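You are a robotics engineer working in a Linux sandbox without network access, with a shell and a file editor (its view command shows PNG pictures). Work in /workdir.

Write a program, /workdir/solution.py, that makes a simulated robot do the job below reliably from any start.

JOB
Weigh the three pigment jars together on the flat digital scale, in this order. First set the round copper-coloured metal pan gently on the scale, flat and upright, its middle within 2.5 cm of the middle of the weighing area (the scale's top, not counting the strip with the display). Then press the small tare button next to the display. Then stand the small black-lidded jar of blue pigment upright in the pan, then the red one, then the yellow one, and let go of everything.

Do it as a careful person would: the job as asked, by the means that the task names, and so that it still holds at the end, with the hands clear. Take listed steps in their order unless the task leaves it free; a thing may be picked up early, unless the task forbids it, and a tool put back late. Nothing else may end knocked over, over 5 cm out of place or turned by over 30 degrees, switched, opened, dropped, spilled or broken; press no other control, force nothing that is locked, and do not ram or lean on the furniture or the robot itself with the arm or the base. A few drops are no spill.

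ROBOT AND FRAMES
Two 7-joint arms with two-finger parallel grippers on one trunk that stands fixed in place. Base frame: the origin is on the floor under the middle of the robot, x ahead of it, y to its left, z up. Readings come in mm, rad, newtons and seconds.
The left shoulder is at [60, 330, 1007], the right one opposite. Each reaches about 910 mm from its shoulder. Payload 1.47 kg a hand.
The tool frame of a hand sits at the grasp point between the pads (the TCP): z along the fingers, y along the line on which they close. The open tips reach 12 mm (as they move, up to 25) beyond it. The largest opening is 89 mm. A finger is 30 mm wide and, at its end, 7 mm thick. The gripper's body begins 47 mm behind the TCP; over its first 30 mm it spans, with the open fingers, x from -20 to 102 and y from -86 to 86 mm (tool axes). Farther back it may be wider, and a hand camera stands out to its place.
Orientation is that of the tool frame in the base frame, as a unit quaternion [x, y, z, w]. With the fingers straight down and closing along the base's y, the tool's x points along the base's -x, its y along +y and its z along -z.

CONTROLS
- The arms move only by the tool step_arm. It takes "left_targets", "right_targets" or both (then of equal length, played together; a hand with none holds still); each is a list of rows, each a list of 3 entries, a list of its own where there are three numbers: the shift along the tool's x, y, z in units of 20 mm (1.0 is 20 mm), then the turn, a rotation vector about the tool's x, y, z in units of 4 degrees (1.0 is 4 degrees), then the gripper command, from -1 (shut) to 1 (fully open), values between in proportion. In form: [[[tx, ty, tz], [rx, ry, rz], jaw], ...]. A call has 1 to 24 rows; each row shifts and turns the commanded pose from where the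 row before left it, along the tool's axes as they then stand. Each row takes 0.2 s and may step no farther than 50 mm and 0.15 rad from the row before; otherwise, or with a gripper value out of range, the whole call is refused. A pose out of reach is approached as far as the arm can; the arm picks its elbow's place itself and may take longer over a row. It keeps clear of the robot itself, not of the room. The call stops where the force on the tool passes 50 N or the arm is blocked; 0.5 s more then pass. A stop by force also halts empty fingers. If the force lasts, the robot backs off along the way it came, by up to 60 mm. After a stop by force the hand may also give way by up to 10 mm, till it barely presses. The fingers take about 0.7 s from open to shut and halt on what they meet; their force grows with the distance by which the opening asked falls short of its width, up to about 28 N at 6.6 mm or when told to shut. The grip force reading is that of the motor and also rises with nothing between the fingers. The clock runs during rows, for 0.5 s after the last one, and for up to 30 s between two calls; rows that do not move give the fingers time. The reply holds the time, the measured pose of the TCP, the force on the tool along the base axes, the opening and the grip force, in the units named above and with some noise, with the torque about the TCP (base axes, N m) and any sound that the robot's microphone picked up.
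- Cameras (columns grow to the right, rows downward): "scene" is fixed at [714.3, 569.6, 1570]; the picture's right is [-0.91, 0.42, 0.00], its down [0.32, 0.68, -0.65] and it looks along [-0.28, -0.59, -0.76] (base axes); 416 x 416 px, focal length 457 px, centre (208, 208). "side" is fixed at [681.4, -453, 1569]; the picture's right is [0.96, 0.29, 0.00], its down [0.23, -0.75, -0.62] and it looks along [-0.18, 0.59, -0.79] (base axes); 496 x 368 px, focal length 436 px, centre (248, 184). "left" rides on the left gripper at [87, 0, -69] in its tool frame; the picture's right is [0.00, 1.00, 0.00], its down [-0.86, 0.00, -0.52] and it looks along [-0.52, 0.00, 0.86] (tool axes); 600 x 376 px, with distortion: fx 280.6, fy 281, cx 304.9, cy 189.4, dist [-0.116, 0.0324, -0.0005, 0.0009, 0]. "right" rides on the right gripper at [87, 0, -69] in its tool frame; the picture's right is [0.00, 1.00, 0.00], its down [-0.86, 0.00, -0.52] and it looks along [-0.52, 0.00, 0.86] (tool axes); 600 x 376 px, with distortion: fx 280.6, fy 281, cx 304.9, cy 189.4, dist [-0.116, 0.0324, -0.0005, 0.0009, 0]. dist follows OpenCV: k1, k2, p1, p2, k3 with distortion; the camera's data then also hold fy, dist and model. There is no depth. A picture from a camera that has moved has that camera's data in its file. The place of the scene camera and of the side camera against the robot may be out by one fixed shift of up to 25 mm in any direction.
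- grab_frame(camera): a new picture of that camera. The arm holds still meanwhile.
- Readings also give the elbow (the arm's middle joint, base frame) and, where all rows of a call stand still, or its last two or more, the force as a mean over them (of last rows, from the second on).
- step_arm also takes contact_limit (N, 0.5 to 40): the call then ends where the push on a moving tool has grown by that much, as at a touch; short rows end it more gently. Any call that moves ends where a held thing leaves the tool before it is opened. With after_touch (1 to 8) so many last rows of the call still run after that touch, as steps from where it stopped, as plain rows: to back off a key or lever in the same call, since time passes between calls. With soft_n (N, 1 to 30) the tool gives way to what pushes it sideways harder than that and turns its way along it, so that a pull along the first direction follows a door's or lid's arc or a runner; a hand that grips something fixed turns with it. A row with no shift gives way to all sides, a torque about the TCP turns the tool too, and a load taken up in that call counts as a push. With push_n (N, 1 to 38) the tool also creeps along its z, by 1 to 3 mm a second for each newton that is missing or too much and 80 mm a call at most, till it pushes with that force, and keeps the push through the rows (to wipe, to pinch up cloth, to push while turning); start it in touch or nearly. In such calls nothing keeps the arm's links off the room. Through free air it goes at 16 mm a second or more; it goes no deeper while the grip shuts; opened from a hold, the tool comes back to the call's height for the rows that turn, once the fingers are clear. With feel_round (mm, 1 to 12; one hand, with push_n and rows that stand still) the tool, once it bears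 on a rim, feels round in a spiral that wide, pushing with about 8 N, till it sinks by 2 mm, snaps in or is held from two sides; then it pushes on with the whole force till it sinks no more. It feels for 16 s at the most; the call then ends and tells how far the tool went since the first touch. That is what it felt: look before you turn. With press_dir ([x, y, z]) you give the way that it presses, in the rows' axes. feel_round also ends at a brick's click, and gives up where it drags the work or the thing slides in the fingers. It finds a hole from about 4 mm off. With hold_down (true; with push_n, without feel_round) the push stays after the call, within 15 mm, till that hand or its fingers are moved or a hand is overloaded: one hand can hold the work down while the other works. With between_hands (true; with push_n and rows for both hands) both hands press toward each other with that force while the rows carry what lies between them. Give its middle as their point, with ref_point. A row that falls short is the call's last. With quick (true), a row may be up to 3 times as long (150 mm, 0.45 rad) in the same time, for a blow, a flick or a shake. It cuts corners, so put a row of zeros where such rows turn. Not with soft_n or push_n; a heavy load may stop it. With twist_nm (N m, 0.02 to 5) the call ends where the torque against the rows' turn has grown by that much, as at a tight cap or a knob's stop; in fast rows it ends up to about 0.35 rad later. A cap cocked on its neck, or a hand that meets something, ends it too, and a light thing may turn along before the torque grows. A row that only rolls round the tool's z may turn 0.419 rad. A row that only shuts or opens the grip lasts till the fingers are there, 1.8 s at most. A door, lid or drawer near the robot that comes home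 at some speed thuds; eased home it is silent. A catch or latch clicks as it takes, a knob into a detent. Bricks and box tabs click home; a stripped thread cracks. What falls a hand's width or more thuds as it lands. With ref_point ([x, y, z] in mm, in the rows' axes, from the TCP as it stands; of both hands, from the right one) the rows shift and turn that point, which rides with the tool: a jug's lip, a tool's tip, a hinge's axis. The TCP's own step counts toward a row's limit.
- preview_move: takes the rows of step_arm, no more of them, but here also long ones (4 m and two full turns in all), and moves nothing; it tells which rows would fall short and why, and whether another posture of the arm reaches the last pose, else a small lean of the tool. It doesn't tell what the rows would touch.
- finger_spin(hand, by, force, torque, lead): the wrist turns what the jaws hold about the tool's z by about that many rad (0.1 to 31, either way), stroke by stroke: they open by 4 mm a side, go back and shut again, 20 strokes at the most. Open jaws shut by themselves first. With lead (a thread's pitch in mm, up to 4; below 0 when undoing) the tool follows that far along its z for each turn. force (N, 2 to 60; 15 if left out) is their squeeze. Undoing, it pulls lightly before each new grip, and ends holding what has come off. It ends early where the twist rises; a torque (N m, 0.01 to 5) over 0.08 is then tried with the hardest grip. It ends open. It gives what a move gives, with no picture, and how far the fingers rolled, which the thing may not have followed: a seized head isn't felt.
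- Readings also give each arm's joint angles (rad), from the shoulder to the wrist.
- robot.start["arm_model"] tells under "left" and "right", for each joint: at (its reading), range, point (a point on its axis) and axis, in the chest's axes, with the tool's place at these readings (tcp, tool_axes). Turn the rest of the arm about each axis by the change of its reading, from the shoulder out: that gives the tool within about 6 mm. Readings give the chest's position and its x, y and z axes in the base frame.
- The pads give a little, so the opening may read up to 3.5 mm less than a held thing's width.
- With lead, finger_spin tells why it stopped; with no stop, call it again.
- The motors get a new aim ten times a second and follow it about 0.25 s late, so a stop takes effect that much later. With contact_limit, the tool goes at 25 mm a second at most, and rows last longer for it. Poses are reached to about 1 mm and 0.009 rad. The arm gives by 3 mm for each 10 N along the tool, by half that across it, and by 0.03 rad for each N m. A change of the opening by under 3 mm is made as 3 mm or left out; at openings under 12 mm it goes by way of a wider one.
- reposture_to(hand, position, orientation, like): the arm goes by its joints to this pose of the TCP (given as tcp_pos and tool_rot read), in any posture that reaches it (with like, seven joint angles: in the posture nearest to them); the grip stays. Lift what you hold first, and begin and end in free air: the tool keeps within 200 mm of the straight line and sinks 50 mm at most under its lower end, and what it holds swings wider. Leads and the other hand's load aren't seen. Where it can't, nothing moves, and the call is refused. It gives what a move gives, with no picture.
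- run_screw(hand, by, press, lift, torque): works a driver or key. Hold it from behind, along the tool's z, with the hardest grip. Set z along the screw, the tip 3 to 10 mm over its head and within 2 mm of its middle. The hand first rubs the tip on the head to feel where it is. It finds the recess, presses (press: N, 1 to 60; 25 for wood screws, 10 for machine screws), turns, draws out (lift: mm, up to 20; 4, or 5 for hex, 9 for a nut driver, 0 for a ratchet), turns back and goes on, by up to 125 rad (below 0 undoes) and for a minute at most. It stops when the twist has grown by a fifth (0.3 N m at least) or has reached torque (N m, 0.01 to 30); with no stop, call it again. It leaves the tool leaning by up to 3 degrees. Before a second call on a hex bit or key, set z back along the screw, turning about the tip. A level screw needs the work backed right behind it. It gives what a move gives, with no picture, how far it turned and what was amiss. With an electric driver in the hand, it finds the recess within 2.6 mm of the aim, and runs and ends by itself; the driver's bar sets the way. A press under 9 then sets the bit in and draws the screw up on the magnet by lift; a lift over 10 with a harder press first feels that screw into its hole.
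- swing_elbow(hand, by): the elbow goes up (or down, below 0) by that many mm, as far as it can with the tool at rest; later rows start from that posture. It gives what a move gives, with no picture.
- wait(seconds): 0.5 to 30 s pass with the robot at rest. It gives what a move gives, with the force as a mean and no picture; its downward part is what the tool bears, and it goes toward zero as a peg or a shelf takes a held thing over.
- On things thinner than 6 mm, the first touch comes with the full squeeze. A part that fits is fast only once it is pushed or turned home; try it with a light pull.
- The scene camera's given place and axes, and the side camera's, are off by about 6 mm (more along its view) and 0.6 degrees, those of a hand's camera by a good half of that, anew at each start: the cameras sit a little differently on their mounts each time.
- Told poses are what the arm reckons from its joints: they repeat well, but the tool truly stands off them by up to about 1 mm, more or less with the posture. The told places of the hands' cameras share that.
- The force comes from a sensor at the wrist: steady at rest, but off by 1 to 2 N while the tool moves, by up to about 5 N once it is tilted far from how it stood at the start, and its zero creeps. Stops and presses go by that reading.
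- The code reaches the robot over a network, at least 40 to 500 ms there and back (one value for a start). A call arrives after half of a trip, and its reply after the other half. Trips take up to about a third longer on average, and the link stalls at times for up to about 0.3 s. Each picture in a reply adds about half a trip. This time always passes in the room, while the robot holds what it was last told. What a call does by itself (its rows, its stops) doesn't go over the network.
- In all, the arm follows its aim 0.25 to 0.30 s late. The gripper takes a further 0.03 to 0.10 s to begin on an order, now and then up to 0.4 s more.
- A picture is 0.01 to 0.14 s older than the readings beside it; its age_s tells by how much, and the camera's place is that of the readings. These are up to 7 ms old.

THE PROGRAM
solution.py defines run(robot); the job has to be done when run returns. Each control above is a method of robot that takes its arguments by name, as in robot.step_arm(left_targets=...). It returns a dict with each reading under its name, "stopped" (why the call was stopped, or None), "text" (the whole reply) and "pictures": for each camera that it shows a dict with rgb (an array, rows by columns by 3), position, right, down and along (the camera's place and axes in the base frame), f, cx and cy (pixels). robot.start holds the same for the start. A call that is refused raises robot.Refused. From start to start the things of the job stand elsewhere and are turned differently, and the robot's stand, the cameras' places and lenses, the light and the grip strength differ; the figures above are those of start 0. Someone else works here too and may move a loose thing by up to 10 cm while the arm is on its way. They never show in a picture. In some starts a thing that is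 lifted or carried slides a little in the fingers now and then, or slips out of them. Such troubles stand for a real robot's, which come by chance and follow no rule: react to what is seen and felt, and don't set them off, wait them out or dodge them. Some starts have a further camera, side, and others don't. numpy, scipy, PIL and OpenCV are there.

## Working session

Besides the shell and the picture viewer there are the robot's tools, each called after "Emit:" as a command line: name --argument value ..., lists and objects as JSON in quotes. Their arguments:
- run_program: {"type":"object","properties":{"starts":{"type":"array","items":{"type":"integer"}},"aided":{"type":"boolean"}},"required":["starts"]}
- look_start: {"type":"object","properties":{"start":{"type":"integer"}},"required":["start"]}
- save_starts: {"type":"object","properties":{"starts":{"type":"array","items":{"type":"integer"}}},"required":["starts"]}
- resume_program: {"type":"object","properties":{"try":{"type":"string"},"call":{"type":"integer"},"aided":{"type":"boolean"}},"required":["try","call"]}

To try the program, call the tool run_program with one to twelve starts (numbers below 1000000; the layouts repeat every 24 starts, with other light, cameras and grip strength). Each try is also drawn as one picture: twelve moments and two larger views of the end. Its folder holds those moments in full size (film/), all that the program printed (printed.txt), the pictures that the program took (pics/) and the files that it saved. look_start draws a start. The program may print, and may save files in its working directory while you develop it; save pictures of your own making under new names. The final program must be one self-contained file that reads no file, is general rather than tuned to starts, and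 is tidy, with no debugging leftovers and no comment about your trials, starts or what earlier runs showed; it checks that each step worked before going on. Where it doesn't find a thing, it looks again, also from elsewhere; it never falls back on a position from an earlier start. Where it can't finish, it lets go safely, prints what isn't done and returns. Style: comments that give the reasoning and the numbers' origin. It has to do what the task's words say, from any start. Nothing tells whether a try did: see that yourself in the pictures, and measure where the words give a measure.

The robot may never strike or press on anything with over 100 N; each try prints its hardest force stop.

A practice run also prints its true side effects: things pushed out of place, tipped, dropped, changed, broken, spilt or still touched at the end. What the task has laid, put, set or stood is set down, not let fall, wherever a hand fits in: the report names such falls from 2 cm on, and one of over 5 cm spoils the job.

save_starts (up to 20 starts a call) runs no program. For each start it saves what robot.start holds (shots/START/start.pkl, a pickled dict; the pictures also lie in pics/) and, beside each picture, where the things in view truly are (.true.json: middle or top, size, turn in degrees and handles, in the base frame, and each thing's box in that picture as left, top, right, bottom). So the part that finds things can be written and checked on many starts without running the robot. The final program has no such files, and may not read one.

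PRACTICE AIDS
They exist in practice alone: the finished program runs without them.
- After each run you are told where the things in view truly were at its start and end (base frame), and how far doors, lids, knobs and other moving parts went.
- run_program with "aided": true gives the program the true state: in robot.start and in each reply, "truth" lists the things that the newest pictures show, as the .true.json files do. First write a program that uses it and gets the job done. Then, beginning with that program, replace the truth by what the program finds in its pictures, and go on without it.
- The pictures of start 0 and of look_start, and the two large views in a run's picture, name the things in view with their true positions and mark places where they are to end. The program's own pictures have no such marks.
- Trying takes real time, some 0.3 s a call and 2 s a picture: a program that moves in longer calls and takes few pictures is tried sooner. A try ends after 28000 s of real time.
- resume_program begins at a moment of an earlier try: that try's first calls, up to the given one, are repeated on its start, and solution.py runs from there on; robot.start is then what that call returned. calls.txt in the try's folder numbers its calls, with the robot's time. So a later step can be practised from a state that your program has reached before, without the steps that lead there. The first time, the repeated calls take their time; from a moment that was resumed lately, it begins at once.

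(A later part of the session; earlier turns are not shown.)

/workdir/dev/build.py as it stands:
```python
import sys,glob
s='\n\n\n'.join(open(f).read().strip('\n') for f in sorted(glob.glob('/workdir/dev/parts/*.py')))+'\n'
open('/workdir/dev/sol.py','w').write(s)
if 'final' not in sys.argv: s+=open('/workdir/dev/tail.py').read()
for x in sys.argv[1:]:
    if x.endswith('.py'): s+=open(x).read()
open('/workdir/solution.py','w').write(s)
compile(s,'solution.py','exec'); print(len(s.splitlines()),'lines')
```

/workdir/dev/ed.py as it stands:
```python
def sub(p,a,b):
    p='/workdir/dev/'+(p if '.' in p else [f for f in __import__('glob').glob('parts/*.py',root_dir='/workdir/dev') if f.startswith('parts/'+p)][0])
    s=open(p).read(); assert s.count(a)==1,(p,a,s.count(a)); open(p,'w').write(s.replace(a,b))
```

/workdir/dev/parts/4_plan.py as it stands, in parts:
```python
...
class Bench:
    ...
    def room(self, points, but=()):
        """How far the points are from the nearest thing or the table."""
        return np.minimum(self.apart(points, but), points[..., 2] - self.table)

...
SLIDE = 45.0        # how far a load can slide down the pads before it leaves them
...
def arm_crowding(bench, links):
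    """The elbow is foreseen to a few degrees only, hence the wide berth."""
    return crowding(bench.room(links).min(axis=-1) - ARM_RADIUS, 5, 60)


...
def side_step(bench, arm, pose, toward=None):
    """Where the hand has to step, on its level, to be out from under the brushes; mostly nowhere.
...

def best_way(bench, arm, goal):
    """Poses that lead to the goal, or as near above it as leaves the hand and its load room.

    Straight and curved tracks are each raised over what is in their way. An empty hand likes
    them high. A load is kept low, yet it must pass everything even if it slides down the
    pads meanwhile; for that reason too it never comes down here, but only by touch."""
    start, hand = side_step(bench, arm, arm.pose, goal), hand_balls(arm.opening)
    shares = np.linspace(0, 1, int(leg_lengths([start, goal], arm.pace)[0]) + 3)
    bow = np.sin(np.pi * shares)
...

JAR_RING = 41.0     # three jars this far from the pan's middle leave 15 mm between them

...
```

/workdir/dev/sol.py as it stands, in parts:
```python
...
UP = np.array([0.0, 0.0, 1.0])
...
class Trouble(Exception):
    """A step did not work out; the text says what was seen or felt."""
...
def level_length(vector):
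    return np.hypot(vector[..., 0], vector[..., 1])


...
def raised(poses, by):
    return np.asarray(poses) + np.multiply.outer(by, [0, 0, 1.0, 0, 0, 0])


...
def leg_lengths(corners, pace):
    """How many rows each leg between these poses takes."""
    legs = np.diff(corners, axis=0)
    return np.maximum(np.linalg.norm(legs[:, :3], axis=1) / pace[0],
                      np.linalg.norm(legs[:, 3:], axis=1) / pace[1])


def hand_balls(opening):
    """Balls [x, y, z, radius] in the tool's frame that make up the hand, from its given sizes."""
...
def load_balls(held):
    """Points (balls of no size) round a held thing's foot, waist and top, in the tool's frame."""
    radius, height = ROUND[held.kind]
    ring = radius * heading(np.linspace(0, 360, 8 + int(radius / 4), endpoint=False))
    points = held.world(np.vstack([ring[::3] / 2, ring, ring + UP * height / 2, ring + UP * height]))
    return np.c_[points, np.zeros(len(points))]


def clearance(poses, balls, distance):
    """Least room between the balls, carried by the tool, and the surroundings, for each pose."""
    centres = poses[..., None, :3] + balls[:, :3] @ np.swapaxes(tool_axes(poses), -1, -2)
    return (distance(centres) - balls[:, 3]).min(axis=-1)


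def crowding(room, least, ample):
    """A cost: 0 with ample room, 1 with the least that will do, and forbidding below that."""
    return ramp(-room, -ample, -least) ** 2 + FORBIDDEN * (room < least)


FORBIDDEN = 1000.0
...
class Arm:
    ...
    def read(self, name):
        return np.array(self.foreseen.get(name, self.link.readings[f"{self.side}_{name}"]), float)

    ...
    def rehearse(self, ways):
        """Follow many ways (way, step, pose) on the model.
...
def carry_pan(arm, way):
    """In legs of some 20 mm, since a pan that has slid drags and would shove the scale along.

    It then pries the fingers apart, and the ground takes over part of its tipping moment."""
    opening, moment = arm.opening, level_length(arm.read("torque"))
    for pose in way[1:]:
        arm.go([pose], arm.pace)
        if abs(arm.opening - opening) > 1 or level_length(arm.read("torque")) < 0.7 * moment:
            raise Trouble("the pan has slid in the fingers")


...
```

```bash
cd /workdir/dev; python3 - <<'E'
s=open('parts/4_plan.py').read()
a=s.index('def best_way'); b=s.index('JAR_RING =')
s=s[:a]+'''def needed_lifts(bench, arm, track):
    """How far each pose of a track must be raised for the hand and its load to pass everything."""
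    lifts = np.r_[0:160:8, 160:320:30]
    tiers = raised(track[:, None], lifts[:-1])
    blocked = clearance(tiers, hand_balls(arm.opening), bench.room) < 14
    if arm.held:
        load = load_balls(arm.held)
        # Fits and arm are good to 3 mm each. What stands closer than this may be left behind.
        least = np.minimum(clearance(track[0], load, bench.room) - 1 + level_length(tiers - track[0]) / 10, 10)
        # A pan that slides tips out of the pinch unless the scale is close enough to prop it up.
        props = ["scale"] if arm.held.kind == "pan" else []
        blocked |= clearance(tiers, load, bench.room) < least
        blocked |= clearance(raised(tiers, 6 - SLIDE), load, partial(bench.apart, but=props)) < least
    return maximum_filter((blocked * lifts[1:]).max(axis=1), 3)


def best_way(bench, arm, goal):
    """Poses that lead to the goal, or as near above it as leaves the hand and its load room.

    Straight and curved tracks are each raised over what is in their way. An empty hand likes
    them high. A load is kept low, yet it must pass everything even if it slides down the
    pads meanwhile; for that reason too it never comes down here, but only by touch."""
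    start = side_step(bench, arm, arm.pose, goal)
    shares = np.linspace(0, 1, int(leg_lengths([start, goal], arm.pace)[0]) + 3)
    bow, wave = np.sin(np.pi * shares), np.sin(2 * np.pi * shares)
    bends = [bulge * bow for bulge in (0.0, -0.08, 0.08, -0.18, 0.18, -0.35, 0.35)]
    if arm.held and arm.held.kind == "pan":     # it may have to wind between the jars
        bends += [bend + swerve * wave for bend in bends for swerve in (-0.08, 0.08)]
    aside = np.r_[np.cross(UP, goal[:3] - start[:3]), 0, 0, 0]
    ways = []
    for bend in bends:
        track = start + np.outer(shares, goal - start) + np.outer(bend, aside)
        needed = needed_lifts(bench, arm, track)
        ways += [raised(track, np.maximum(needed, arch * bow)) for arch in (0, 70, 160)]
    ways = np.array(ways)
    if arm.held:
        ways[..., 2] = np.maximum.accumulate(ways[..., 2], axis=1)
    strain, links, _ = arm.rehearse(ways)
    costs = (strain + arm_crowding(bench, links))[:, 1:].sum(axis=1)
    if costs.min() >= FORBIDDEN:
        raise Trouble(f"the {arm.side} arm has no free way")
    costs = costs / len(shares) + np.linalg.norm(np.diff(ways[..., :3], axis=1), axis=2).sum(axis=1) / 1000
    if arm.held:
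        costs += (ways[..., 2].mean(axis=1) + ways[:, -1, 2]) / 100
    else:
        costs += crowding(clearance(ways, hand_balls(arm.opening), bench.room), 0, 120).mean(axis=1)
    step_out = np.linspace(arm.pose, start, int(np.ceil(leg_lengths([arm.pose, start], arm.pace)[0])) + 1)
    return [*step_out[1:], *ways[np.argmin(costs)]]


'''+s[b:]
open('parts/4_plan.py','w').write(s)
from ed import sub
sub('5','for pose in way[1:]:','for pose in way:')
E
python3 build.py; time python3 t22.py | paste - - -
```

```text
1724 lines
0: 40/16 40/14 40/12 40/10 40/15 (6s)	1: 40/10 40/15 40/16 40/12 40/15 (7s)	2: 40/10 40/11 40/14 40/10 40/16 (6s)
3: 40/10 40/10 40/11 40/16 40/15 (7s)	4: 40/17 40/11 40/15 40/17 40/11 (7s)	5: 40/10 40/17 40/11 40/11 40/16 (7s)
6: 126/11 117/13 40/10 115/21 40/11 (8s)	7: 40/15 40/10 40/14 40/11 40/15 (6s)	8: 40/10 40/16 40/9 40/12 40/12 (7s)
9: 40/12 40/12 40/10 40/9 40/10 (7s)	10: 40/10 40/10 40/16 40/15 40/17 (7s)	11: 40/11 40/11 40/9 40/9 40/15 (7s)
12: 40/17 40/15 40/16 40/9 40/14 (6s)	13: 40/12 40/10 40/12 40/10 40/9 (7s)	14: 40/12 40/10 40/17 40/10 40/17 (7s)
15: 40/11 40/10 40/9 40/10 40/17 (7s)	16: 40/10 40/11 40/15 40/16 40/10 (6s)	17: 40/11 40/17 40/12 40/15 40/9 (7s)
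18: 40/11 40/12 40/10 40/9 40/11 (7s)	19: 40/11 40/17 40/10 40/12 40/10 (7s)	20: 40/16 40/10 40/10 40/13 40/11 (6s)
21: 40/16 40/11 40/14 40/13 40/11 (7s)	22: 40/14 40/13 40/15 40/16 40/16 (6s)	23: 40/17 40/11 40/15 40/10 40/16 (6s)
real	1m21.591s
user	2m37.492s
sys	0m2.394s
```

```bash
cd /workdir/dev; python3 - <<'E'
from ed import sub
sub('4','''        blocked |= clearance(tiers, load, bench.room) < least
''','''        blocked |= clearance(raised(tiers, -6), load, bench.room) < least      # the pan sags this much
''')
E
python3 build.py; time python3 t22.py | paste - - -; (python3 t4.py 0 1 2 3 4 5 6 7 8 9 10 11 > /tmp/a.txt & python3 t4.py 12 13 14 15 16 17 18 19 20 21 22 23 > /tmp/b.txt; wait); cat /tmp/a.txt /tmp/b.txt | sed -E 's/\(relay \[[^]]*\]\)/*/g'
```

```text
1724 lines
0: 42/16 42/22 42/20 42/18 42/23 (6s)	1: 42/18 43/23 42/16 43/20 42/15 (6s)	2: 42/18 43/19 42/22 42/19 43/16 (7s)
3: 42/18 42/18 42/19 43/16 42/15 (6s)	4: 43/17 42/19 43/16 42/17 42/19 (6s)	5: 42/18 42/17 43/19 42/19 43/16 (7s)
6: 126/11 117/13 43/11 115/21 42/11 (7s)	7: 42/15 42/10 43/22 43/19 43/16 (6s)	8: 42/18 42/16 42/9 42/20 42/20 (7s)
9: 42/20 42/14 43/15 42/9 42/18 (6s)	10: 43/18 42/15 42/16 43/23 42/17 (7s)	11: 42/19 42/16 42/17 42/17 42/16 (7s)
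12: 42/17 42/22 42/16 42/17 42/22 (6s)	13: 43/16 42/18 42/14 42/18 42/13 (7s)	14: 42/20 42/18 42/17 42/18 42/17 (6s)
15: 43/19 42/18 42/17 42/18 42/17 (7s)	16: 42/18 43/13 42/23 42/16 42/18 (6s)	17: 43/19 42/17 42/20 43/23 42/17 (7s)
18: 43/19 42/20 42/18 42/17 43/19 (7s)	19: 43/19 42/17 43/18 43/20 42/18 (7s)	20: 42/16 42/18 43/18 43/21 42/19 (6s)
21: 42/16 43/19 42/21 42/21 42/11 (7s)	22: 42/22 42/21 42/16 42/16 43/16 (6s)	23: 42/17 42/19 42/15 43/10 42/16 (6s)
0 p R 0.5 y-10>-10 t0 | b L 1.6 y-60>-40 t20 | r R 1.3 y0>20 t20 | y* L 2.2 y10>-30 t-10 | y R 1.1 y80>80 t10 |11
1 p R 0.4 y-0>10 t0 | b R 0.7 y10>10 t0 | r R 1.3 y40>70 t10 | y L 1.8 y-70>-50 t20 |4
2 p R 0.4 y10>10 t0 | b R 1.3 y50>20 t20 | r L 1.5 y-60>-40 t20 | y R 1.6 y-30>-100 t-10 |4
3 p R 0.5 y20>0 t0 | b R 1.1 y70>90 t0 | r L 0.7 y-30>-30 t0 | y R 1.3 y10>30 t20 |4
4 p R 0.5 y30>10 t0 | b R 0.9 y-0>10 t0 | r R 0.6 y70>70 t0 | y* L 1.2 y-30>-30 t0 | y R 0.5 y-50>-50 t0 |11
5 p R 0.4 y20>-0 t0 | b R 2.0 y40>20 t20 | r* L 2.7 y-30>20 t30 | r R 0.7 y70>70 t0 | y L 2.3 y-50>-40 t20 |13
6 p R 0.5 y40>10 t0 | b R 0.9 y10>10 t0 | r L 2.1 y-70>-50 t20 | y R 1.7 y0>70 t-10 |4
7 p R 0.5 y0>-0 t0 | b L 0.9 y-90>-90 t0 | r L 1.0 y30>30 t0 | y L 1.6 y120>-30 t10 |4
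8 p R 0.5 y40>10 t0 | b L 1.2 y-40>-40 t10 | r L 2.5 y-100>-0 t30 | y* L 1.5 y-30>-30 t-10 | y R 0.6 y80>80 t0 |11
9 p R 0.5 y50>10 t0 | b R 0.8 y80>80 t0 | r L 1.0 y-30>-30 t10 | y R 1.7 y70>30 t20 |4
10 p R 0.4 y0>0 t0 | b R 1.8 y90>10 t10 | r* L 2.0 y-170>-100 t-10 | r R 0.7 y70>70 t0 | y R 0.6 y-50>-50 t0 |12
11 p R 0.5 y40>10 t0 | b R 0.6 y10>10 t0 | r R 2.3 y60>70 t10 | y L 2.3 y-50>-50 t20 |5
12 p R 0.5 y-10>-10 t0 | b R 1.3 y-20>10 t20 | r* L 2.1 y-10>-20 t-10 | r R 1.1 y70>70 t10 | y R 1.6 y30>-40 t10 |12
13 p R 0.5 y20>-0 t0 | b R 1.1 y100>90 t0 | r L 0.6 y-30>-30 t0 | y R 1.4 y20>30 t20 |5
14 p R 0.5 y40>-0 t0 | b R 1.5 y-20>-100 t0 | r R 1.3 y60>20 t20 | y L 2.2 y-60>-40 t20 |4
15 p R 0.5 y-10>10 t0 | b R 0.9 y80>10 t10 | r R 0.6 y70>70 t0 | y L 1.7 y-70>-50 t20 |4
16 p R 0.5 y10>-0 t0 | b R 1.3 y100>80 t10 | r R 1.2 y-30>-30 t10 | y* L 2.2 y-30>-30 t-10 | y R 1.3 y10>20 t20 |10
17 p R 0.4 y10>10 t0 | b L 1.7 y-60>-40 t20 | r R 1.0 y80>80 t0 | y* L 2.3 y-30>-110 t10 | y R 0.8 y20>20 t10 |11
18 p L 0.5 y-10>-0 t0 | b R 2.2 y30>30 t20 | r L 0.6 y-30>-30 t0 | y L 1.6 y-90>-90 t20 |5
19 p R 0.5 y20>0 t0 | b L 1.6 y-60>-40 t20 | r R 1.1 y80>80 t10 | y* L 2.7 y-170>-90 t-10 | y R 1.2 y10>20 t20 |11
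20 p R 0.5 y40>10 t0 | b R 0.7 y20>20 t10 | r R 0.6 y80>80 t0 | y L 0.8 y-40>-40 t10 |4
21 p R 0.4 y0>-0 t0 | b R 1.4 y50>20 t20 | r* L 2.6 y-20>30 t30 | r R 0.6 y80>80 t0 | y L 2.0 y-40>-40 t20 |13
22 p R 0.4 y-10>-10 t0 | b R 1.4 y110>-0 t10 | r R 0.6 y80>60 t0 | y R 1.2 y-30>-60 t0 |4
23 p R 0.4 y-0>0 t0 | b R 0.6 y-30>10 t0 | r R 2.0 y30>70 t30 | y R 1.9 y50>130 t20 |4
real	1m21.380s
user	2m35.296s
sys	0m2.160s
```

Emit:
run_program --starts '[112,113,114,115,116,117,118,119,120,121,122,123]'

```text
start 112: the program ran to its end; ended at 323 s after 168 calls; force stops 0; side effects: none; picture: runs/020_start112/film.png
truly, at the start (base frame, mm): warmer pan middle [370.0, -57.0, 810.0], turned 155.0 degrees; kitchen scale pan top [699.0, -50.0, 798.0], turned -90.0 degrees; kitchen scale tare button middle [595.0, -105.0, 799.0], slid to -0.0 (shut 0.0, open 2.0); pigment jar middle [504.0, 183.0, 816.0], turned -147.0 degrees; warmer pan top [370.0, -57.0, 786.0], turned 155.0 degrees; pigment jar middle [563.0, 92.0, 816.0], turned 5.0 degrees; pigment jar middle [656.0, 322.0, 816.0], turned -136.0 degrees; flat brush middle [390.0, 280.0, 892.0], turned -69.0 degrees; round brush middle [398.0, 289.0, 887.0], turned -68.0 degrees; flat brush middle [377.0, 285.0, 878.0], turned -71.0 degrees; brush tin middle [381.0, 305.0, 842.0], turned 90.0 degrees; mixing bowl middle [481.0, -320.0, 806.0], turned 90.0 degrees
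truly, at the end (base frame, mm): warmer pan middle [698.0, -53.0, 828.0], turned 145.0 degrees; kitchen scale pan top [699.0, -50.0, 798.0], turned -90.0 degrees; kitchen scale tare button middle [595.0, -105.0, 799.0], slid to -0.0 (shut 0.0, open 2.0); pigment jar middle [694.0, -94.0, 840.0], turned -167.0 degrees; warmer pan top [698.0, -53.0, 804.0], turned 145.0 degrees; pigment jar middle [666.0, -29.0, 840.0], turned 5.0 degrees; pigment jar middle [736.0, -37.0, 840.0], turned -115.0 degrees; round brush middle [398.0, 289.0, 887.0], turned -68.0 degrees; flat brush middle [390.0, 280.0, 892.0], turned -69.0 degrees; flat brush middle [377.0, 285.0, 878.0], turned -71.0 degrees; brush tin middle [381.0, 305.0, 842.0], turned 90.0 degrees; mixing bowl middle [481.0, -320.0, 806.0], turned 90.0 degrees
truly, parts that move: kitchen scale tare button slides from 0 (shut) to 2 (open) mm: -0 at the start, -0 to 2 on the way, -0 at the end
While standing the red jar in the pan: the red jar is not where it was expected.
All done.

start 113: the program ran to its end; ended at 330 s after 150 calls; force stops 0; side effects: none; picture: runs/020_start113/film.png
truly, at the start (base frame, mm): warmer pan middle [325.0, -119.0, 810.0], turned 129.0 degrees; kitchen scale pan top [668.0, -158.0, 798.0], turned -90.0 degrees; kitchen scale tare button middle [564.0, -213.0, 799.0], slid to -0.0 (shut 0.0, open 2.0); pigment jar middle [599.0, 211.0, 816.0], turned 178.0 degrees; warmer pan top [325.0, -119.0, 786.0], turned 129.0 degrees; pigment jar middle [531.0, 72.0, 816.0], turned 127.0 degrees; pigment jar middle [746.0, 127.0, 816.0], turned -70.0 degrees; flat brush middle [359.0, 172.0, 892.0], turned -69.0 degrees; round brush middle [367.0, 181.0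, 887.0], turned -68.0 degrees; flat brush middle [346.0, 177.0, 878.0], turned -71.0 degrees; brush tin middle [350.0, 197.0, 842.0], turned 90.0 degrees; kitchen scale middle [650.0, -158.0, 789.0], turned -90.0 degrees; mixing bowl middle [450.0, -428.0, 806.0], turned 90.0 degrees
truly, at the end (base frame, mm): warmer pan middle [672.0, -155.0, 828.0], turned 127.0 degrees; kitchen scale pan top [668.0, -158.0, 798.0], turned -90.0 degrees; kitchen scale tare button middle [564.0, -213.0, 799.0], slid to -0.0 (shut 0.0, open 2.0); pigment jar middle [641.0, -124.0, 840.0], turned -162.0 degrees; warmer pan top [672.0, -155.0, 804.0], turned 127.0 degrees; pigment jar middle [663.0, -194.0, 840.0], turned 126.0 degrees; pigment jar middle [709.0, -140.0, 840.0], turned -70.0 degrees; mixing bowl middle [450.0, -428.0, 806.0], turned 90.0 degrees; round brush middle [367.0, 181.0, 887.0], turned -68.0 degrees; flat brush middle [359.0, 172.0, 892.0], turned -69.0 degrees; flat brush middle [346.0, 177.0, 878.0], turned -71.0 degrees; brush tin middle [350.0, 197.0, 842.0], turned 90.0 degrees; paint tube middle [681.0, -498.0, 792.0], turned -177.0 degrees
truly, parts that move: kitchen scale tare button slides from 0 (shut) to 2 (open) mm: -0 at the start, -0 to 2 on the way, -0 at the end
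All done.

start 114: the program ran to its end; ended at 247 s after 133 calls; force stops 0; side effects: none; picture: runs/020_start114/film.png
truly, at the start (base frame, mm): warmer pan middle [307.0, -34.0, 810.0], turned 72.0 degrees; kitchen scale pan top [668.0, -1.0, 798.0], turned -90.0 degrees; kitchen scale tare button middle [564.0, -56.0, 799.0], slid to -0.0 (shut 0.0, open 2.0); pigment jar middle [365.0, 207.0, 816.0], turned -146.0 degrees; warmer pan top [307.0, -34.0, 786.0], turned 72.0 degrees; pigment jar middle [630.0, 185.0, 816.0], turned 157.0 degrees; pigment jar middle [681.0, 422.0, 816.0], turned -10.0 degrees; round brush middle [367.0, 338.0, 887.0], turned -68.0 degrees; flat brush middle [359.0, 329.0, 892.0], turned -69.0 degrees; flat brush middle [346.0, 334.0, 878.0], turned -71.0 degrees; brush tin middle [350.0, 354.0, 842.0], turned 90.0 degrees; mixing bowl middle [450.0, -271.0, 806.0], turned 90.0 degrees; kitchen scale middle [650.0, -1.0, 789.0], turned -90.0 degrees; paint tube middle [681.0, -341.0, 792.0], turned -177.0 degrees
truly, at the end (base frame, mm): warmer pan middle [670.0, 1.0, 828.0], turned 75.0 degrees; kitchen scale pan top [668.0, -1.0, 798.0], turned -90.0 degrees; kitchen scale tare button middle [564.0, -56.0, 799.0], slid to -0.0 (shut 0.0, open 2.0); pigment jar middle [705.0, 19.0, 840.0], turned -146.0 degrees; warmer pan top [670.0, 1.0, 804.0], turned 75.0 degrees; pigment jar middle [635.0, 23.0, 840.0], turned 157.0 degrees; pigment jar middle [667.0, -40.0, 840.0], turned -70.0 degrees; flat brush middle [359.0, 329.0, 892.0], turned -69.0 degrees; round brush middle [367.0, 338.0, 887.0], turned -68.0 degrees; flat brush middle [346.0, 334.0, 878.0], turned -71.0 degrees; brush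 tin middle [350.0, 354.0, 842.0], turned 90.0 degrees; mixing bowl middle [450.0, -271.0, 806.0], turned 90.0 degrees; paint tube middle [686.0, -411.0, 792.0], turned 177.0 degrees
truly, parts that move: kitchen scale tare button slides from 0 (shut) to 2 (open) mm: -0 at the start, -0 to 2 on the way, -0 at the end
All done.

start 115: the program ran to its end; ended at 458 s after 233 calls; force stops 0; side effects: none; picture: runs/020_start115/film.png
truly, at the start (base frame, mm): warmer pan middle [340.0, -29.0, 810.0], turned 101.0 degrees; kitchen scale pan top [706.0, -100.0, 798.0], turned -90.0 degrees; kitchen scale tare button middle [602.0, -155.0, 799.0], slid to -0.0 (shut 0.0, open 2.0); pigment jar middle [581.0, 278.0, 816.0], turned -130.0 degrees; warmer pan top [340.0, -29.0, 786.0], turned 101.0 degrees; pigment jar middle [558.0, 129.0, 816.0], turned 0.0 degrees; pigment jar middle [756.0, 154.0, 816.0], turned -17.0 degrees; flat brush middle [397.0, 230.0, 892.0], turned -69.0 degrees; round brush middle [405.0, 239.0, 887.0], turned -68.0 degrees; flat brush middle [384.0, 235.0, 878.0], turned -71.0 degrees; brush tin middle [388.0, 255.0, 842.0], turned 90.0 degrees; mixing bowl middle [488.0, -370.0, 806.0], turned 90.0 degrees; kitchen scale middle [688.0, -100.0, 789.0], turned -90.0 degrees
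truly, at the end (base frame, mm): warmer pan middle [706.0, -103.0, 828.0], turned 75.0 degrees; kitchen scale pan top [706.0, -100.0, 798.0], turned -90.0 degrees; kitchen scale tare button middle [602.0, -155.0, 799.0], slid to -0.0 (shut 0.0, open 2.0); pigment jar middle [673.0, -77.0, 840.0], turned -58.0 degrees; warmer pan top [706.0, -103.0, 804.0], turned 75.0 degrees; pigment jar middle [700.0, -142.0, 840.0], turned 5.0 degrees; pigment jar middle [739.0, -89.0, 840.0], turned 37.0 degrees; round brush middle [405.0, 239.0, 887.0], turned -68.0 degrees; flat brush middle [397.0, 230.0, 892.0], turned -69.0 degrees; flat brush middle [384.0, 235.0, 878.0], turned -71.0 degrees; mixing bowl middle [488.0, -370.0, 806.0], turned 90.0 degrees; brush tin middle [388.0, 255.0, 842.0], turned 90.0 degrees
truly, parts that move: kitchen scale tare button slides from 0 (shut) to 2 (open) mm: -0 at the start, -0 to 2 on the way, -0 at the end
While setting the pan on the scale: the pan has slid in the fingers.
While standing the blue jar in the pan: the blue jar is not where it was expected.
While standing the red jar in the pan: the left arm has no free way.
All done.

start 116: the program ran to its end; ended at 256 s after 126 calls; force stops 0; side effects: none; picture: runs/020_start116/film.png
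truly, at the start (base frame, mm): warmer pan middle [391.0, -163.0, 810.0], turned 98.0 degrees; kitchen scale pan top [668.0, -102.0, 798.0], turned -90.0 degrees; kitchen scale tare button middle [564.0, -157.0, 799.0], slid to -0.0 (shut 0.0, open 2.0); pigment jar middle [375.0, 42.0, 816.0], turned 26.0 degrees; warmer pan top [391.0, -163.0, 786.0], turned 98.0 degrees; pigment jar middle [507.0, 107.0, 816.0], turned -156.0 degrees; pigment jar middle [636.0, 226.0, 816.0], turned 150.0 degrees; flat brush middle [359.0, 228.0, 892.0], turned -69.0 degrees; round brush middle [367.0, 237.0, 887.0], turned -68.0 degrees; flat brush middle [346.0, 233.0, 878.0], turned -71.0 degrees; brush tin middle [350.0, 253.0, 842.0], turned 90.0 degrees; mixing bowl middle [450.0, -372.0, 806.0], turned 90.0 degrees; kitchen scale middle [650.0, -102.0, 789.0], turned -90.0 degrees; paint tube middle [681.0, -442.0, 792.0], turned -177.0 degrees; paint tube middle [686.0, -512.0, 792.0], turned 177.0 degrees
truly, at the end (base frame, mm): warmer pan middle [668.0, -103.0, 828.0], turned 68.0 degrees; kitchen scale pan top [668.0, -102.0, 798.0], turned -90.0 degrees; kitchen scale tare button middle [564.0, -157.0, 799.0], slid to -0.0 (shut 0.0, open 2.0); pigment jar middle [707.0, -90.0, 840.0], turned 26.0 degrees; warmer pan top [668.0, -103.0, 804.0], turned 68.0 degrees; pigment jar middle [662.0, -142.0, 840.0], turned -156.0 degrees; pigment jar middle [635.0, -75.0, 840.0], turned 150.0 degrees; round brush middle [367.0, 237.0, 887.0], turned -68.0 degrees; flat brush middle [359.0, 228.0, 892.0], turned -69.0 degrees; mixing bowl middle [450.0, -372.0, 806.0], turned 90.0 degrees; flat brush middle [346.0, 233.0, 878.0], turned -71.0 degrees; brush tin middle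 [350.0, 253.0, 842.0], turned 90.0 degrees; paint tube middle [681.0, -442.0, 792.0], turned -177.0 degrees; paint tube middle [686.0, -512.0, 792.0], turned 177.0 degrees
truly, parts that move: kitchen scale tare button slides from 0 (shut) to 2 (open) mm: -0 at the start, -0 to 2 on the way, -0 at the end
All done.

start 117: the program ran to its end; ended at 310 s after 152 calls; force stops 0; side effects: none; picture: runs/020_start117/film.png
truly, at the start (base frame, mm): warmer pan middle [409.0, -18.0, 810.0], turned 113.0 degrees; kitchen scale pan top [703.0, -150.0, 798.0], turned -90.0 degrees; kitchen scale tare button middle [599.0, -205.0, 799.0], slid to -0.0 (shut 0.0, open 2.0); pigment jar middle [663.0, 121.0, 816.0], turned -78.0 degrees; warmer pan top [409.0, -18.0, 786.0], turned 113.0 degrees; pigment jar middle [815.0, 82.0, 816.0], turned 69.0 degrees; pigment jar middle [746.0, 196.0, 816.0], turned -10.0 degrees; flat brush middle [394.0, 180.0, 892.0], turned -69.0 degrees; round brush middle [402.0, 189.0, 887.0], turned -68.0 degrees; flat brush middle [381.0, 185.0, 878.0], turned -71.0 degrees; brush tin middle [385.0, 205.0, 842.0], turned 90.0 degrees; kitchen scale middle [685.0, -150.0, 789.0], turned -90.0 degrees; mixing bowl middle [485.0, -420.0, 806.0], turned 90.0 degrees
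truly, at the end (base frame, mm): warmer pan middle [703.0, -151.0, 828.0], turned 110.0 degrees; kitchen scale pan top [703.0, -150.0, 798.0], turned -90.0 degrees; kitchen scale tare button middle [599.0, -205.0, 799.0], slid to -0.0 (shut 0.0, open 2.0); pigment jar middle [741.0, -141.0, 840.0], turned -118.0 degrees; warmer pan top [703.0, -151.0, 804.0], turned 110.0 degrees; pigment jar middle [693.0, -190.0, 840.0], turned 80.0 degrees; pigment jar middle [673.0, -123.0, 840.0], turned -10.0 degrees; mixing bowl middle [485.0, -420.0, 806.0], turned 90.0 degrees; round brush middle [402.0, 189.0, 887.0], turned -68.0 degrees; flat brush middle [394.0, 180.0, 892.0], turned -69.0 degrees; flat brush middle [381.0, 185.0, 878.0], turned -71.0 degrees; brush tin middle [385.0, 205.0, 842.0], turned 90.0 degrees
truly, parts that move: kitchen scale tare button slides from 0 (shut) to 2 (open) mm: -0 at the start, -0 to 2 on the way, -0 at the end
All done.

start 118: the program ran to its end; ended at 249 s after 122 calls; force stops 0; side effects: none; picture: runs/020_start118/film.png
truly, at the start (base frame, mm): warmer pan middle [471.0, -336.0, 810.0], turned -90.0 degrees; kitchen scale pan top [718.0, -290.0, 798.0], turned -90.0 degrees; kitchen scale tare button middle [614.0, -345.0, 799.0], slid to -0.0 (shut 0.0, open 2.0); pigment jar middle [383.0, -93.0, 816.0], turned -48.0 degrees; warmer pan top [471.0, -336.0, 786.0], turned -90.0 degrees; pigment jar middle [643.0, -146.0, 816.0], turned -86.0 degrees; pigment jar middle [527.0, 113.0, 816.0], turned -86.0 degrees; flat brush middle [409.0, 40.0, 892.0], turned -69.0 degrees; round brush middle [418.0, 49.0, 887.0], turned -68.0 degrees; flat brush middle [396.0, 45.0, 878.0],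 turned -71.0 degrees; mixing bowl middle [500.0, -560.0, 806.0], turned 90.0 degrees; brush tin middle [400.0, 65.0, 842.0], turned 90.0 degrees; kitchen scale middle [700.0, -290.0, 789.0], turned -90.0 degrees; paint tube middle [731.0, -630.0, 792.0], turned -177.0 degrees; paint tube middle [736.0, -700.0, 792.0], turned 177.0 degrees
truly, at the end (base frame, mm): warmer pan middle [718.0, -292.0, 828.0], turned -85.0 degrees; kitchen scale pan top [718.0, -290.0, 798.0], turned -90.0 degrees; kitchen scale tare button middle [614.0, -345.0, 799.0], slid to -0.0 (shut 0.0, open 2.0); pigment jar middle [761.0, -290.0, 840.0], turned -48.0 degrees; warmer pan top [718.0, -292.0, 804.0], turned -85.0 degrees; pigment jar middle [701.0, -327.0, 840.0], turned -106.0 degrees; pigment jar middle [697.0, -259.0, 840.0], turned -166.0 degrees; mixing bowl middle [500.0, -560.0, 806.0], turned 90.0 degrees
truly, parts that move: kitchen scale tare button slides from 0 (shut) to 2 (open) mm: -0 at the start, -0 to 2 on the way, -0 at the end
All done.

start 119: the program ran to its end; ended at 321 s after 149 calls; force stops 0; side effects: none; picture: runs/020_start119/film.png
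truly, at the start (base frame, mm): warmer pan middle [372.0, -269.0, 810.0], turned 65.0 degrees; kitchen scale pan top [668.0, -238.0, 798.0], turned -90.0 degrees; kitchen scale tare button middle [564.0, -293.0, 799.0], slid to -0.0 (shut 0.0, open 2.0); pigment jar middle [410.0, -71.0, 816.0], turned -50.0 degrees; warmer pan top [372.0, -269.0, 786.0], turned 65.0 degrees; pigment jar middle [782.0, -3.0, 816.0], turned -161.0 degrees; pigment jar middle [687.0, 99.0, 816.0], turned -78.0 degrees; flat brush middle [359.0, 92.0, 892.0], turned -69.0 degrees; round brush middle [368.0, 101.0, 887.0], turned -68.0 degrees; flat brush middle [346.0, 97.0, 878.0], turned -71.0 degrees; brush tin middle [350.0, 117.0, 842.0], turned 90.0 degrees; mixing bowl middle [450.0, -508.0, 806.0], turned 90.0 degrees; kitchen scale middle [650.0, -238.0, 789.0], turned -90.0 degrees
truly, at the end (base frame, mm): warmer pan middle [668.0, -240.0, 828.0], turned 65.0 degrees; kitchen scale pan top [668.0, -238.0, 798.0], turned -90.0 degrees; kitchen scale tare button middle [564.0, -293.0, 799.0], slid to -0.0 (shut 0.0, open 2.0); pigment jar middle [709.0, -233.0, 840.0], turned -9.0 degrees; warmer pan top [668.0, -240.0, 804.0], turned 65.0 degrees; pigment jar middle [654.0, -277.0, 840.0], turned -122.0 degrees; pigment jar middle [642.0, -207.0, 840.0], turned -164.0 degrees; mixing bowl middle [450.0, -508.0, 806.0], turned 90.0 degrees
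truly, parts that move: kitchen scale tare button slides from 0 (shut) to 2 (open) mm: -0 at the start, -0 to 2 on the way, -0 at the end
While setting the pan on the scale: the pan is not where it was expected.
All done.

start 120: the program ran to its end; ended at 471 s after 213 calls; force stops 0; side effects: none; picture: runs/020_start120/film.png
truly, at the start (base frame, mm): warmer pan middle [433.0, -115.0, 810.0], turned 95.0 degrees; kitchen scale pan top [718.0, -72.0, 798.0], turned -90.0 degrees; kitchen scale tare button middle [614.0, -127.0, 799.0], slid to -0.0 (shut 0.0, open 2.0); pigment jar middle [704.0, 207.0, 816.0], turned 12.0 degrees; warmer pan top [433.0, -115.0, 786.0], turned 95.0 degrees; pigment jar middle [421.0, 66.0, 816.0], turned 177.0 degrees; pigment jar middle [548.0, 306.0, 816.0], turned -27.0 degrees; flat brush middle [409.0, 258.0, 892.0], turned -69.0 degrees; round brush middle [418.0, 267.0, 887.0], turned -68.0 degrees; flat brush middle [396.0, 263.0, 878.0], turned -71.0 degrees; brush tin middle [400.0, 283.0, 842.0], turned 90.0 degrees; mixing bowl middle [500.0, -342.0, 806.0], turned 90.0 degrees
truly, at the end (base frame, mm): warmer pan middle [719.0, -73.0, 828.0], turned 71.0 degrees; kitchen scale pan top [718.0, -72.0, 798.0], turned -90.0 degrees; kitchen scale tare button middle [614.0, -127.0, 799.0], slid to -0.0 (shut 0.0, open 2.0); pigment jar middle [687.0, -47.0, 840.0], turned 35.0 degrees; warmer pan top [719.0, -73.0, 804.0], turned 71.0 degrees; pigment jar middle [757.0, -59.0, 840.0], turned -163.0 degrees; pigment jar middle [714.0, -112.0, 840.0], turned -25.0 degrees; round brush middle [418.0, 267.0, 887.0], turned -68.0 degrees; flat brush middle [409.0, 258.0, 892.0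], turned -69.0 degrees; flat brush middle [396.0, 263.0, 878.0], turned -71.0 degrees; brush tin middle [400.0, 283.0, 842.0], turned 90.0 degrees; mixing bowl middle [500.0, -342.0, 806.0], turned 90.0 degrees
truly, parts that move: kitchen scale tare button slides from 0 (shut) to 2 (open) mm: -0 at the start, -0 to 2 on the way, -0 at the end
While setting the pan on the scale: the pan is not where it was expected.
While standing the yellow jar in the pan: the yellow jar did not come up with the hand.
All done.

start 121: the program ran to its end; ended at 245 s after 129 calls; force stops 0; side effects: none; picture: runs/020_start121/film.png
truly, at the start (base frame, mm): warmer pan middle [338.0, -215.0, 810.0], turned -16.0 degrees; kitchen scale pan top [668.0, -182.0, 798.0], turned -90.0 degrees; kitchen scale tare button middle [564.0, -237.0, 799.0], slid to -0.0 (shut 0.0, open 2.0); pigment jar middle [504.0, 4.0, 816.0], turned 73.0 degrees; warmer pan top [338.0, -215.0, 786.0], turned -16.0 degrees; pigment jar middle [688.0, 25.0, 816.0], turned -75.0 degrees; pigment jar middle [525.0, 218.0, 816.0], turned 164.0 degrees; flat brush middle [359.0, 148.0, 892.0], turned -69.0 degrees; round brush middle [367.0, 157.0, 887.0], turned -68.0 degrees; flat brush middle [346.0, 153.0, 878.0], turned -71.0 degrees; brush tin middle [350.0, 173.0, 842.0], turned 90.0 degrees; mixing bowl middle [450.0, -452.0, 806.0], turned 90.0 degrees; kitchen scale middle [650.0, -182.0, 789.0], turned -90.0 degrees
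truly, at the end (base frame, mm): warmer pan middle [670.0, -180.0, 828.0], turned -5.0 degrees; kitchen scale pan top [668.0, -182.0, 798.0], turned -90.0 degrees; kitchen scale tare button middle [564.0, -237.0, 799.0], slid to -0.0 (shut 0.0, open 2.0); pigment jar middle [661.0, -217.0, 840.0], turned 73.0 degrees; warmer pan top [670.0, -180.0, 804.0], turned -5.0 degrees; pigment jar middle [708.0, -168.0, 840.0], turned -77.0 degrees; pigment jar middle [642.0, -150.0, 840.0], turned 178.0 degrees; mixing bowl middle [450.0, -452.0, 806.0], turned 90.0 degrees; round brush middle [367.0, 157.0, 887.0], turned -68.0 degrees; flat brush middle [359.0, 148.0, 892.0], turned -69.0 degrees; flat brush middle [346.0, 153.0, 878.0], turned -71.0 degrees; paint tube middle [681.0, -522.0, 792.0], turned -177.0 degrees; brush tin middle [350.0, 173.0, 842.0], turned 90.0 degrees
truly, parts that move: kitchen scale tare button slides from 0 (shut) to 2 (open) mm: -0 at the start, -0 to 2 on the way, -0 at the end
All done.

start 122: the program ran to its end; ended at 292 s after 153 calls; force stops 0; side effects: none; picture: runs/020_start122/film.png
truly, at the start (base frame, mm): warmer pan middle [342.0, -154.0, 810.0], turned 59.0 degrees; kitchen scale pan top [667.0, -150.0, 798.0], turned -90.0 degrees; kitchen scale tare button middle [563.0, -205.0, 799.0], slid to -0.0 (shut 0.0, open 2.0); pigment jar middle [638.0, 116.0, 816.0], turned 149.0 degrees; warmer pan top [342.0, -154.0, 786.0], turned 59.0 degrees; pigment jar middle [637.0, 257.0, 816.0], turned 113.0 degrees; pigment jar middle [493.0, 152.0, 816.0], turned -170.0 degrees; flat brush middle [358.0, 180.0, 892.0], turned -69.0 degrees; round brush middle [367.0, 189.0, 887.0],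 turned -68.0 degrees; flat brush middle [345.0, 185.0, 878.0], turned -71.0 degrees; brush tin middle [349.0, 205.0, 842.0], turned 90.0 degrees; mixing bowl middle [449.0, -420.0, 806.0], turned 90.0 degrees; kitchen scale middle [649.0, -150.0, 789.0], turned -90.0 degrees
truly, at the end (base frame, mm): warmer pan middle [669.0, -147.0, 828.0], turned 55.0 degrees; kitchen scale pan top [667.0, -150.0, 798.0], turned -90.0 degrees; kitchen scale tare button middle [563.0, -205.0, 799.0], slid to -0.0 (shut 0.0, open 2.0); pigment jar middle [709.0, -134.0, 840.0], turned 125.0 degrees; warmer pan top [669.0, -147.0, 804.0], turned 55.0 degrees; pigment jar middle [639.0, -118.0, 840.0], turned 127.0 degrees; pigment jar middle [660.0, -184.0, 840.0], turned -145.0 degrees; mixing bowl middle [449.0, -420.0, 806.0], turned 90.0 degrees; round brush middle [367.0, 189.0, 887.0], turned -68.0 degrees; flat brush middle [358.0, 180.0, 892.0], turned -69.0 degrees; flat brush middle [345.0, 185.0, 878.0], turned -71.0 degrees; brush tin middle [349.0, 205.0, 842.0], turned 90.0 degrees; paint tube middle [680.0, -490.0, 792.0], turned -177.0 degrees; paint tube middle [685.0, -560.0, 792.0], turned 177.0 degrees
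truly, parts that move: kitchen scale tare button slides from 0 (shut) to 2 (open) mm: -0 at the start, -0 to 2 on the way, -0 at the end
While setting the pan on the scale: the pan is not where it was expected.
All done.

start 123: the program ran to its end; ended at 369 s after 190 calls; force stops 0; side effects: none; picture: runs/020_start123/film.png
truly, at the start (base frame, mm): warmer pan middle [344.0, -45.0, 810.0], turned 21.0 degrees; kitchen scale pan top [668.0, -6.0, 798.0], turned -90.0 degrees; kitchen scale tare button middle [564.0, -61.0, 799.0], slid to -0.0 (shut 0.0, open 2.0); pigment jar middle [436.0, 143.0, 816.0], turned 11.0 degrees; warmer pan top [344.0, -45.0, 786.0], turned 21.0 degrees; pigment jar middle [719.0, 217.0, 816.0], turned 131.0 degrees; pigment jar middle [589.0, 155.0, 816.0], turned -167.0 degrees; flat brush middle [359.0, 324.0, 892.0], turned -69.0 degrees; round brush middle [367.0, 333.0, 887.0], turned -68.0 degrees; flat brush middle [346.0, 329.0, 878.0], turned -71.0 degrees; brush tin middle [350.0, 349.0, 842.0], turned 90.0 degrees; mixing bowl middle [450.0, -276.0, 806.0], turned 90.0 degrees; kitchen scale middle [650.0, -6.0, 789.0], turned -90.0 degrees
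truly, at the end (base frame, mm): warmer pan middle [668.0, -4.0, 828.0], turned 2.0 degrees; kitchen scale pan top [668.0, -6.0, 798.0], turned -90.0 degrees; kitchen scale tare button middle [564.0, -61.0, 799.0], slid to -0.0 (shut 0.0, open 2.0); pigment jar middle [667.0, -43.0, 840.0], turned 32.0 degrees; warmer pan top [668.0, -4.0, 804.0], turned 2.0 degrees; pigment jar middle [633.0, 19.0, 840.0], turned 120.0 degrees; pigment jar middle [704.0, 16.0, 840.0], turned -135.0 degrees; round brush middle [367.0, 333.0, 887.0], turned -68.0 degrees; flat brush middle [359.0, 324.0, 892.0], turned -69.0 degrees; flat brush middle [346.0, 329.0, 878.0], turned -71.0 degrees; brush tin middle [350.0, 349.0, 842.0], turned 90.0 degrees; mixing bowl middle [450.0, -276.0, 806.0], turned 90.0 degrees; paint tube middle [686.0, -416.0, 792.0], turned 177.0 degrees
truly, parts that move: kitchen scale tare button slides from 0 (shut) to 2 (open) mm: -0 at the start, -0 to 2 on the way, -0 at the end
While standing the blue jar in the pan: the blue jar did not come up with the hand.
While standing the red jar in the pan: the red jar is not where it was expected.
All done.
```

```bash
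cd /workdir/dev; grep -B14 -A12 'TROUBLE the left arm has no free' /workdir/runs/020_start115/log.txt | sed -E 's/ +/ /g; s/ T\[[^]]*\]//' | cut -c1-190; grep -A22 -E 'STOCK' /workdir/runs/020_start115/log.txt | grep -E 'STOCK|MOVE' | cut -c1-150
```

```text
 #139 t255 step l n6 [674.9 284.6 851.2 89.9 -20.2 0.3] F[ 0.2 -0.4 -1.3] gap 55.7 G28.3 q[-0.8 1. 1.1 1.5 -0.6 1.1 1.9] 
 #140 t256 wait l n0 [674.9 284.7 850.9 89.9 -20.2 0.3] F[ 0. -0.4 -1.1] gap 55.7 G27.8 q[-0.8 1. 1.1 1.5 -0.6 1.1 1.9] 
 WAY n60 strain 0.11 armroom 9 zmax 963
 #141 t262 step l n24 [564.4 163. 955.5 -8.4 -19.9 0.2] F[ 0.1 -0.1 -1.9] gap 55.7 G28.0 q[-0.5 1. 1.4 1.3 -0.7 1.9 0.6] 
 #142 t268 step l n24 [ 578.6 22.4 959.1 -121.1 -20.1 0.1] F[ 0.7 -0.7 -1.9] gap 55.7 G27.5 q[-0.1 1. 1.5 1.4 -1.3 1.8 -1. ] 
 #143 t272 step l n17 [ 673. -75.8 962.4 -200.1 -20.2 -0.1] F[ 0.9 -0.8 -1.8] gap 55.1 G26.7 q[-0. 1.2 1.5 1.1 -1.4 1.4 -2.4] 
 FIT pan n2 #144 sup 0.75 at [ 706.9 -103.9 797.7] shift [ 0.9 -0.9 0. ] lean 0.0 
 #145 t273 step l n2 [ 673.2 -77. 963. -200.1 -20.2 -0.1] F[ 0.9 -0.8 -1.5] gap 55.1 G26.9 q[-0. 1.2 1.5 1.1 -1.4 1.4 -2.4] 
 #146 t278 step l n21 4.0 [ 673.9 -77.6 862.7 -200.1 -20.2 -0.1] F[ 0.6 -0.7 -1.5] gap 55.1 G26.7 q[-0.1 1.3 1.4 1.2 -1.6 1.3 -2.3] 
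 #147 t280 step l n22 4.0 [ 674.3 -77.5 854.2 -199.8 -20.1 0.2] F[ 0.9 -0.6 0.9] gap 55.1 G27.3 q[-0.1 1.3 1.4 1.2 -1.6 1.3 -2.3] stopped in row 10 (left hand): the force on the tool changed
 #148 t282 step l n2 [ 673.6 -76.9 854.1 -199.8 -20.1 0.2] F[ 0.7 -0.3 0.5] gap 69.6 G0.1 q[-0.1 1.3 1.4 1.2 -1.6 1.3 -2.3] 
 #149 t284 step l n8 [ 673.4 -77.3 919. -199.8 -20.1 0.2] F[ 0.6 -0.5 0.2] gap 69.6 G0.0 q[-0. 1.2 1.5 1.1 -1.5 1.3 -2.4] 
 FIT blue n2 #150 sup 0.80 at [673. -76.9 803.7] shift [-2.8 0.2 0. ] lean 0.0 
 MOVE red cost 1.06 right grasp [557.5 128.4 829.7 80. 10. 0. ] spot [ 699.3 -144.1 803.7] 
 TROUBLE the left arm has no free way
 #151 t291 step l n24 [ 547.1 183.2 1118.7 -75.2 -6.5 0.4] F[ 0.3 -0.3 0. ] gap 69.6 G0.1 q[-0.6 0.8 1.7 1.3 -0.9 2. -0.5] 
 #152 t296 step l n22 [ 429.7 469.8 1149.5 70. 9.8 0.2] F[ 0.3 -0.3 -0.1] gap 69.6 G0.1 q[-2. 0.7 2.3 1.8 -0.7 1.8 1.4] 
 #153 t297 step l n2 [ 429.9 469.6 1149.5 70. 9.8 0.2] F[ 0.3 -0.1 0. ] gap 88.4 G0.1 q[-2. 0.7 2.3 1.8 -0.7 1.8 1.4] 
 #154 t300 step l n11 [ 622.2 197.2 1089.3 12.1 0. 0.1] F[ 0.2 -0.4 -0.2] gap 88.4 G0.0 q[-0.5 0.7 1.3 1.1 -0.7 1.7 0.8] 
 #156 t302 step l n6 [ 699.7 217.5 1121.1 12.2 30. 0.3] F[ 1. -0.7 0.3] gap 88.4 G0.1 q[-0.7 0.6 1.3 1.4 -0.9 1.2 0.9] 
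 #158 t304 step l n9 [ 421.2 248.7 1148.5 12.4 30.2 -0.3] F[ 1.1 -1. 0.4] gap 88.4 G0.0 q[-1.8 0.9 2.6 2.2 -0.9 1.5 1.1] 
 #160 t308 step l n13 [ 502.3 277.3 1139.9 92.1 19.7 -0. ] F[ 0.3 0.2 -0.5] gap 88.4 G0.1 q[-1.9 0. 2.2 1.6 -0.3 1.7 1.9] 
 #162 t310 step l n7 [ 429.7 470.5 1150.2 69.9 10. -0.1] F[ 0.1 -0.1 0.1] gap 88.4 G0.1 q[-2.1 0.7 2.3 1.8 -0.7 1.8 1.4] 
 #164 t313 step r n11 [ 621.5 -197.2 1090.4 -12.2 0. -0.1] F[ 0.5 -0.2 0. ] gap 88.7 G0.1 q[-0.2 0.4 0.6 1.2 -0.3 1.6 0.6] 
 #166 t315 step r n6 [ 701.4 -218.2 1119.6 -12.4 30.2 0.3] F[ 0. 0.1 -0.1] gap 88.7 G0.0 q[-0.2 0.3 0.6 1.5 -0.5 1. 0.7] 
 #168 t318 step r n9 [ 420.6 -247.7 1150.6 -12.1 30. -0.2] F[ 0. 0.1 -0.2] gap 88.7 G0.1 q[-0.2 -0.8 0.4 2.3 0.1 1.1 0.3] 
 #170 t321 step r n13 [ 502. -278. 1140.5 -92. 19.7 -0.1] F[ 0.1 -0.1 -0.1] gap 88.7 G0.1 q[-1. -0. 1.2 1.6 -0.3 1.7 1.9] 
 STOCK #24 table 779.7 brushes [70, 80, 90, -70, -60, -50]
 MOVE pan cost 0.46 right grasp [ 367.8 -108.8  821.7   20.     0.     8. ] spot [ 705.2 -100.9  797.7] 
 STOCK #71 table 779.7 brushes [30, 50, 80, -80, -70, -60]
 MOVE pan cost 0.37 right grasp [ 647.7 -172.3  839.7    0.     0.     8. ] spot [ 705.5 -101.7  797.7] 
 STOCK #131 table 779.7 brushes [20, 90, 100, -80, -70, -60]
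 MOVE blue cost 2.07 left grasp [674.  285.3 829.7  90.  -20.    0. ] spot [674.9 -76.3 803.7] 
 STOCK #173 table 779.7 brushes [-80, -70, -60]
 MOVE red cost 1.06 right grasp [557.7 128.9 829.7  80.   10.    0. ] spot [ 698.6 -143.4  803.7] 
```

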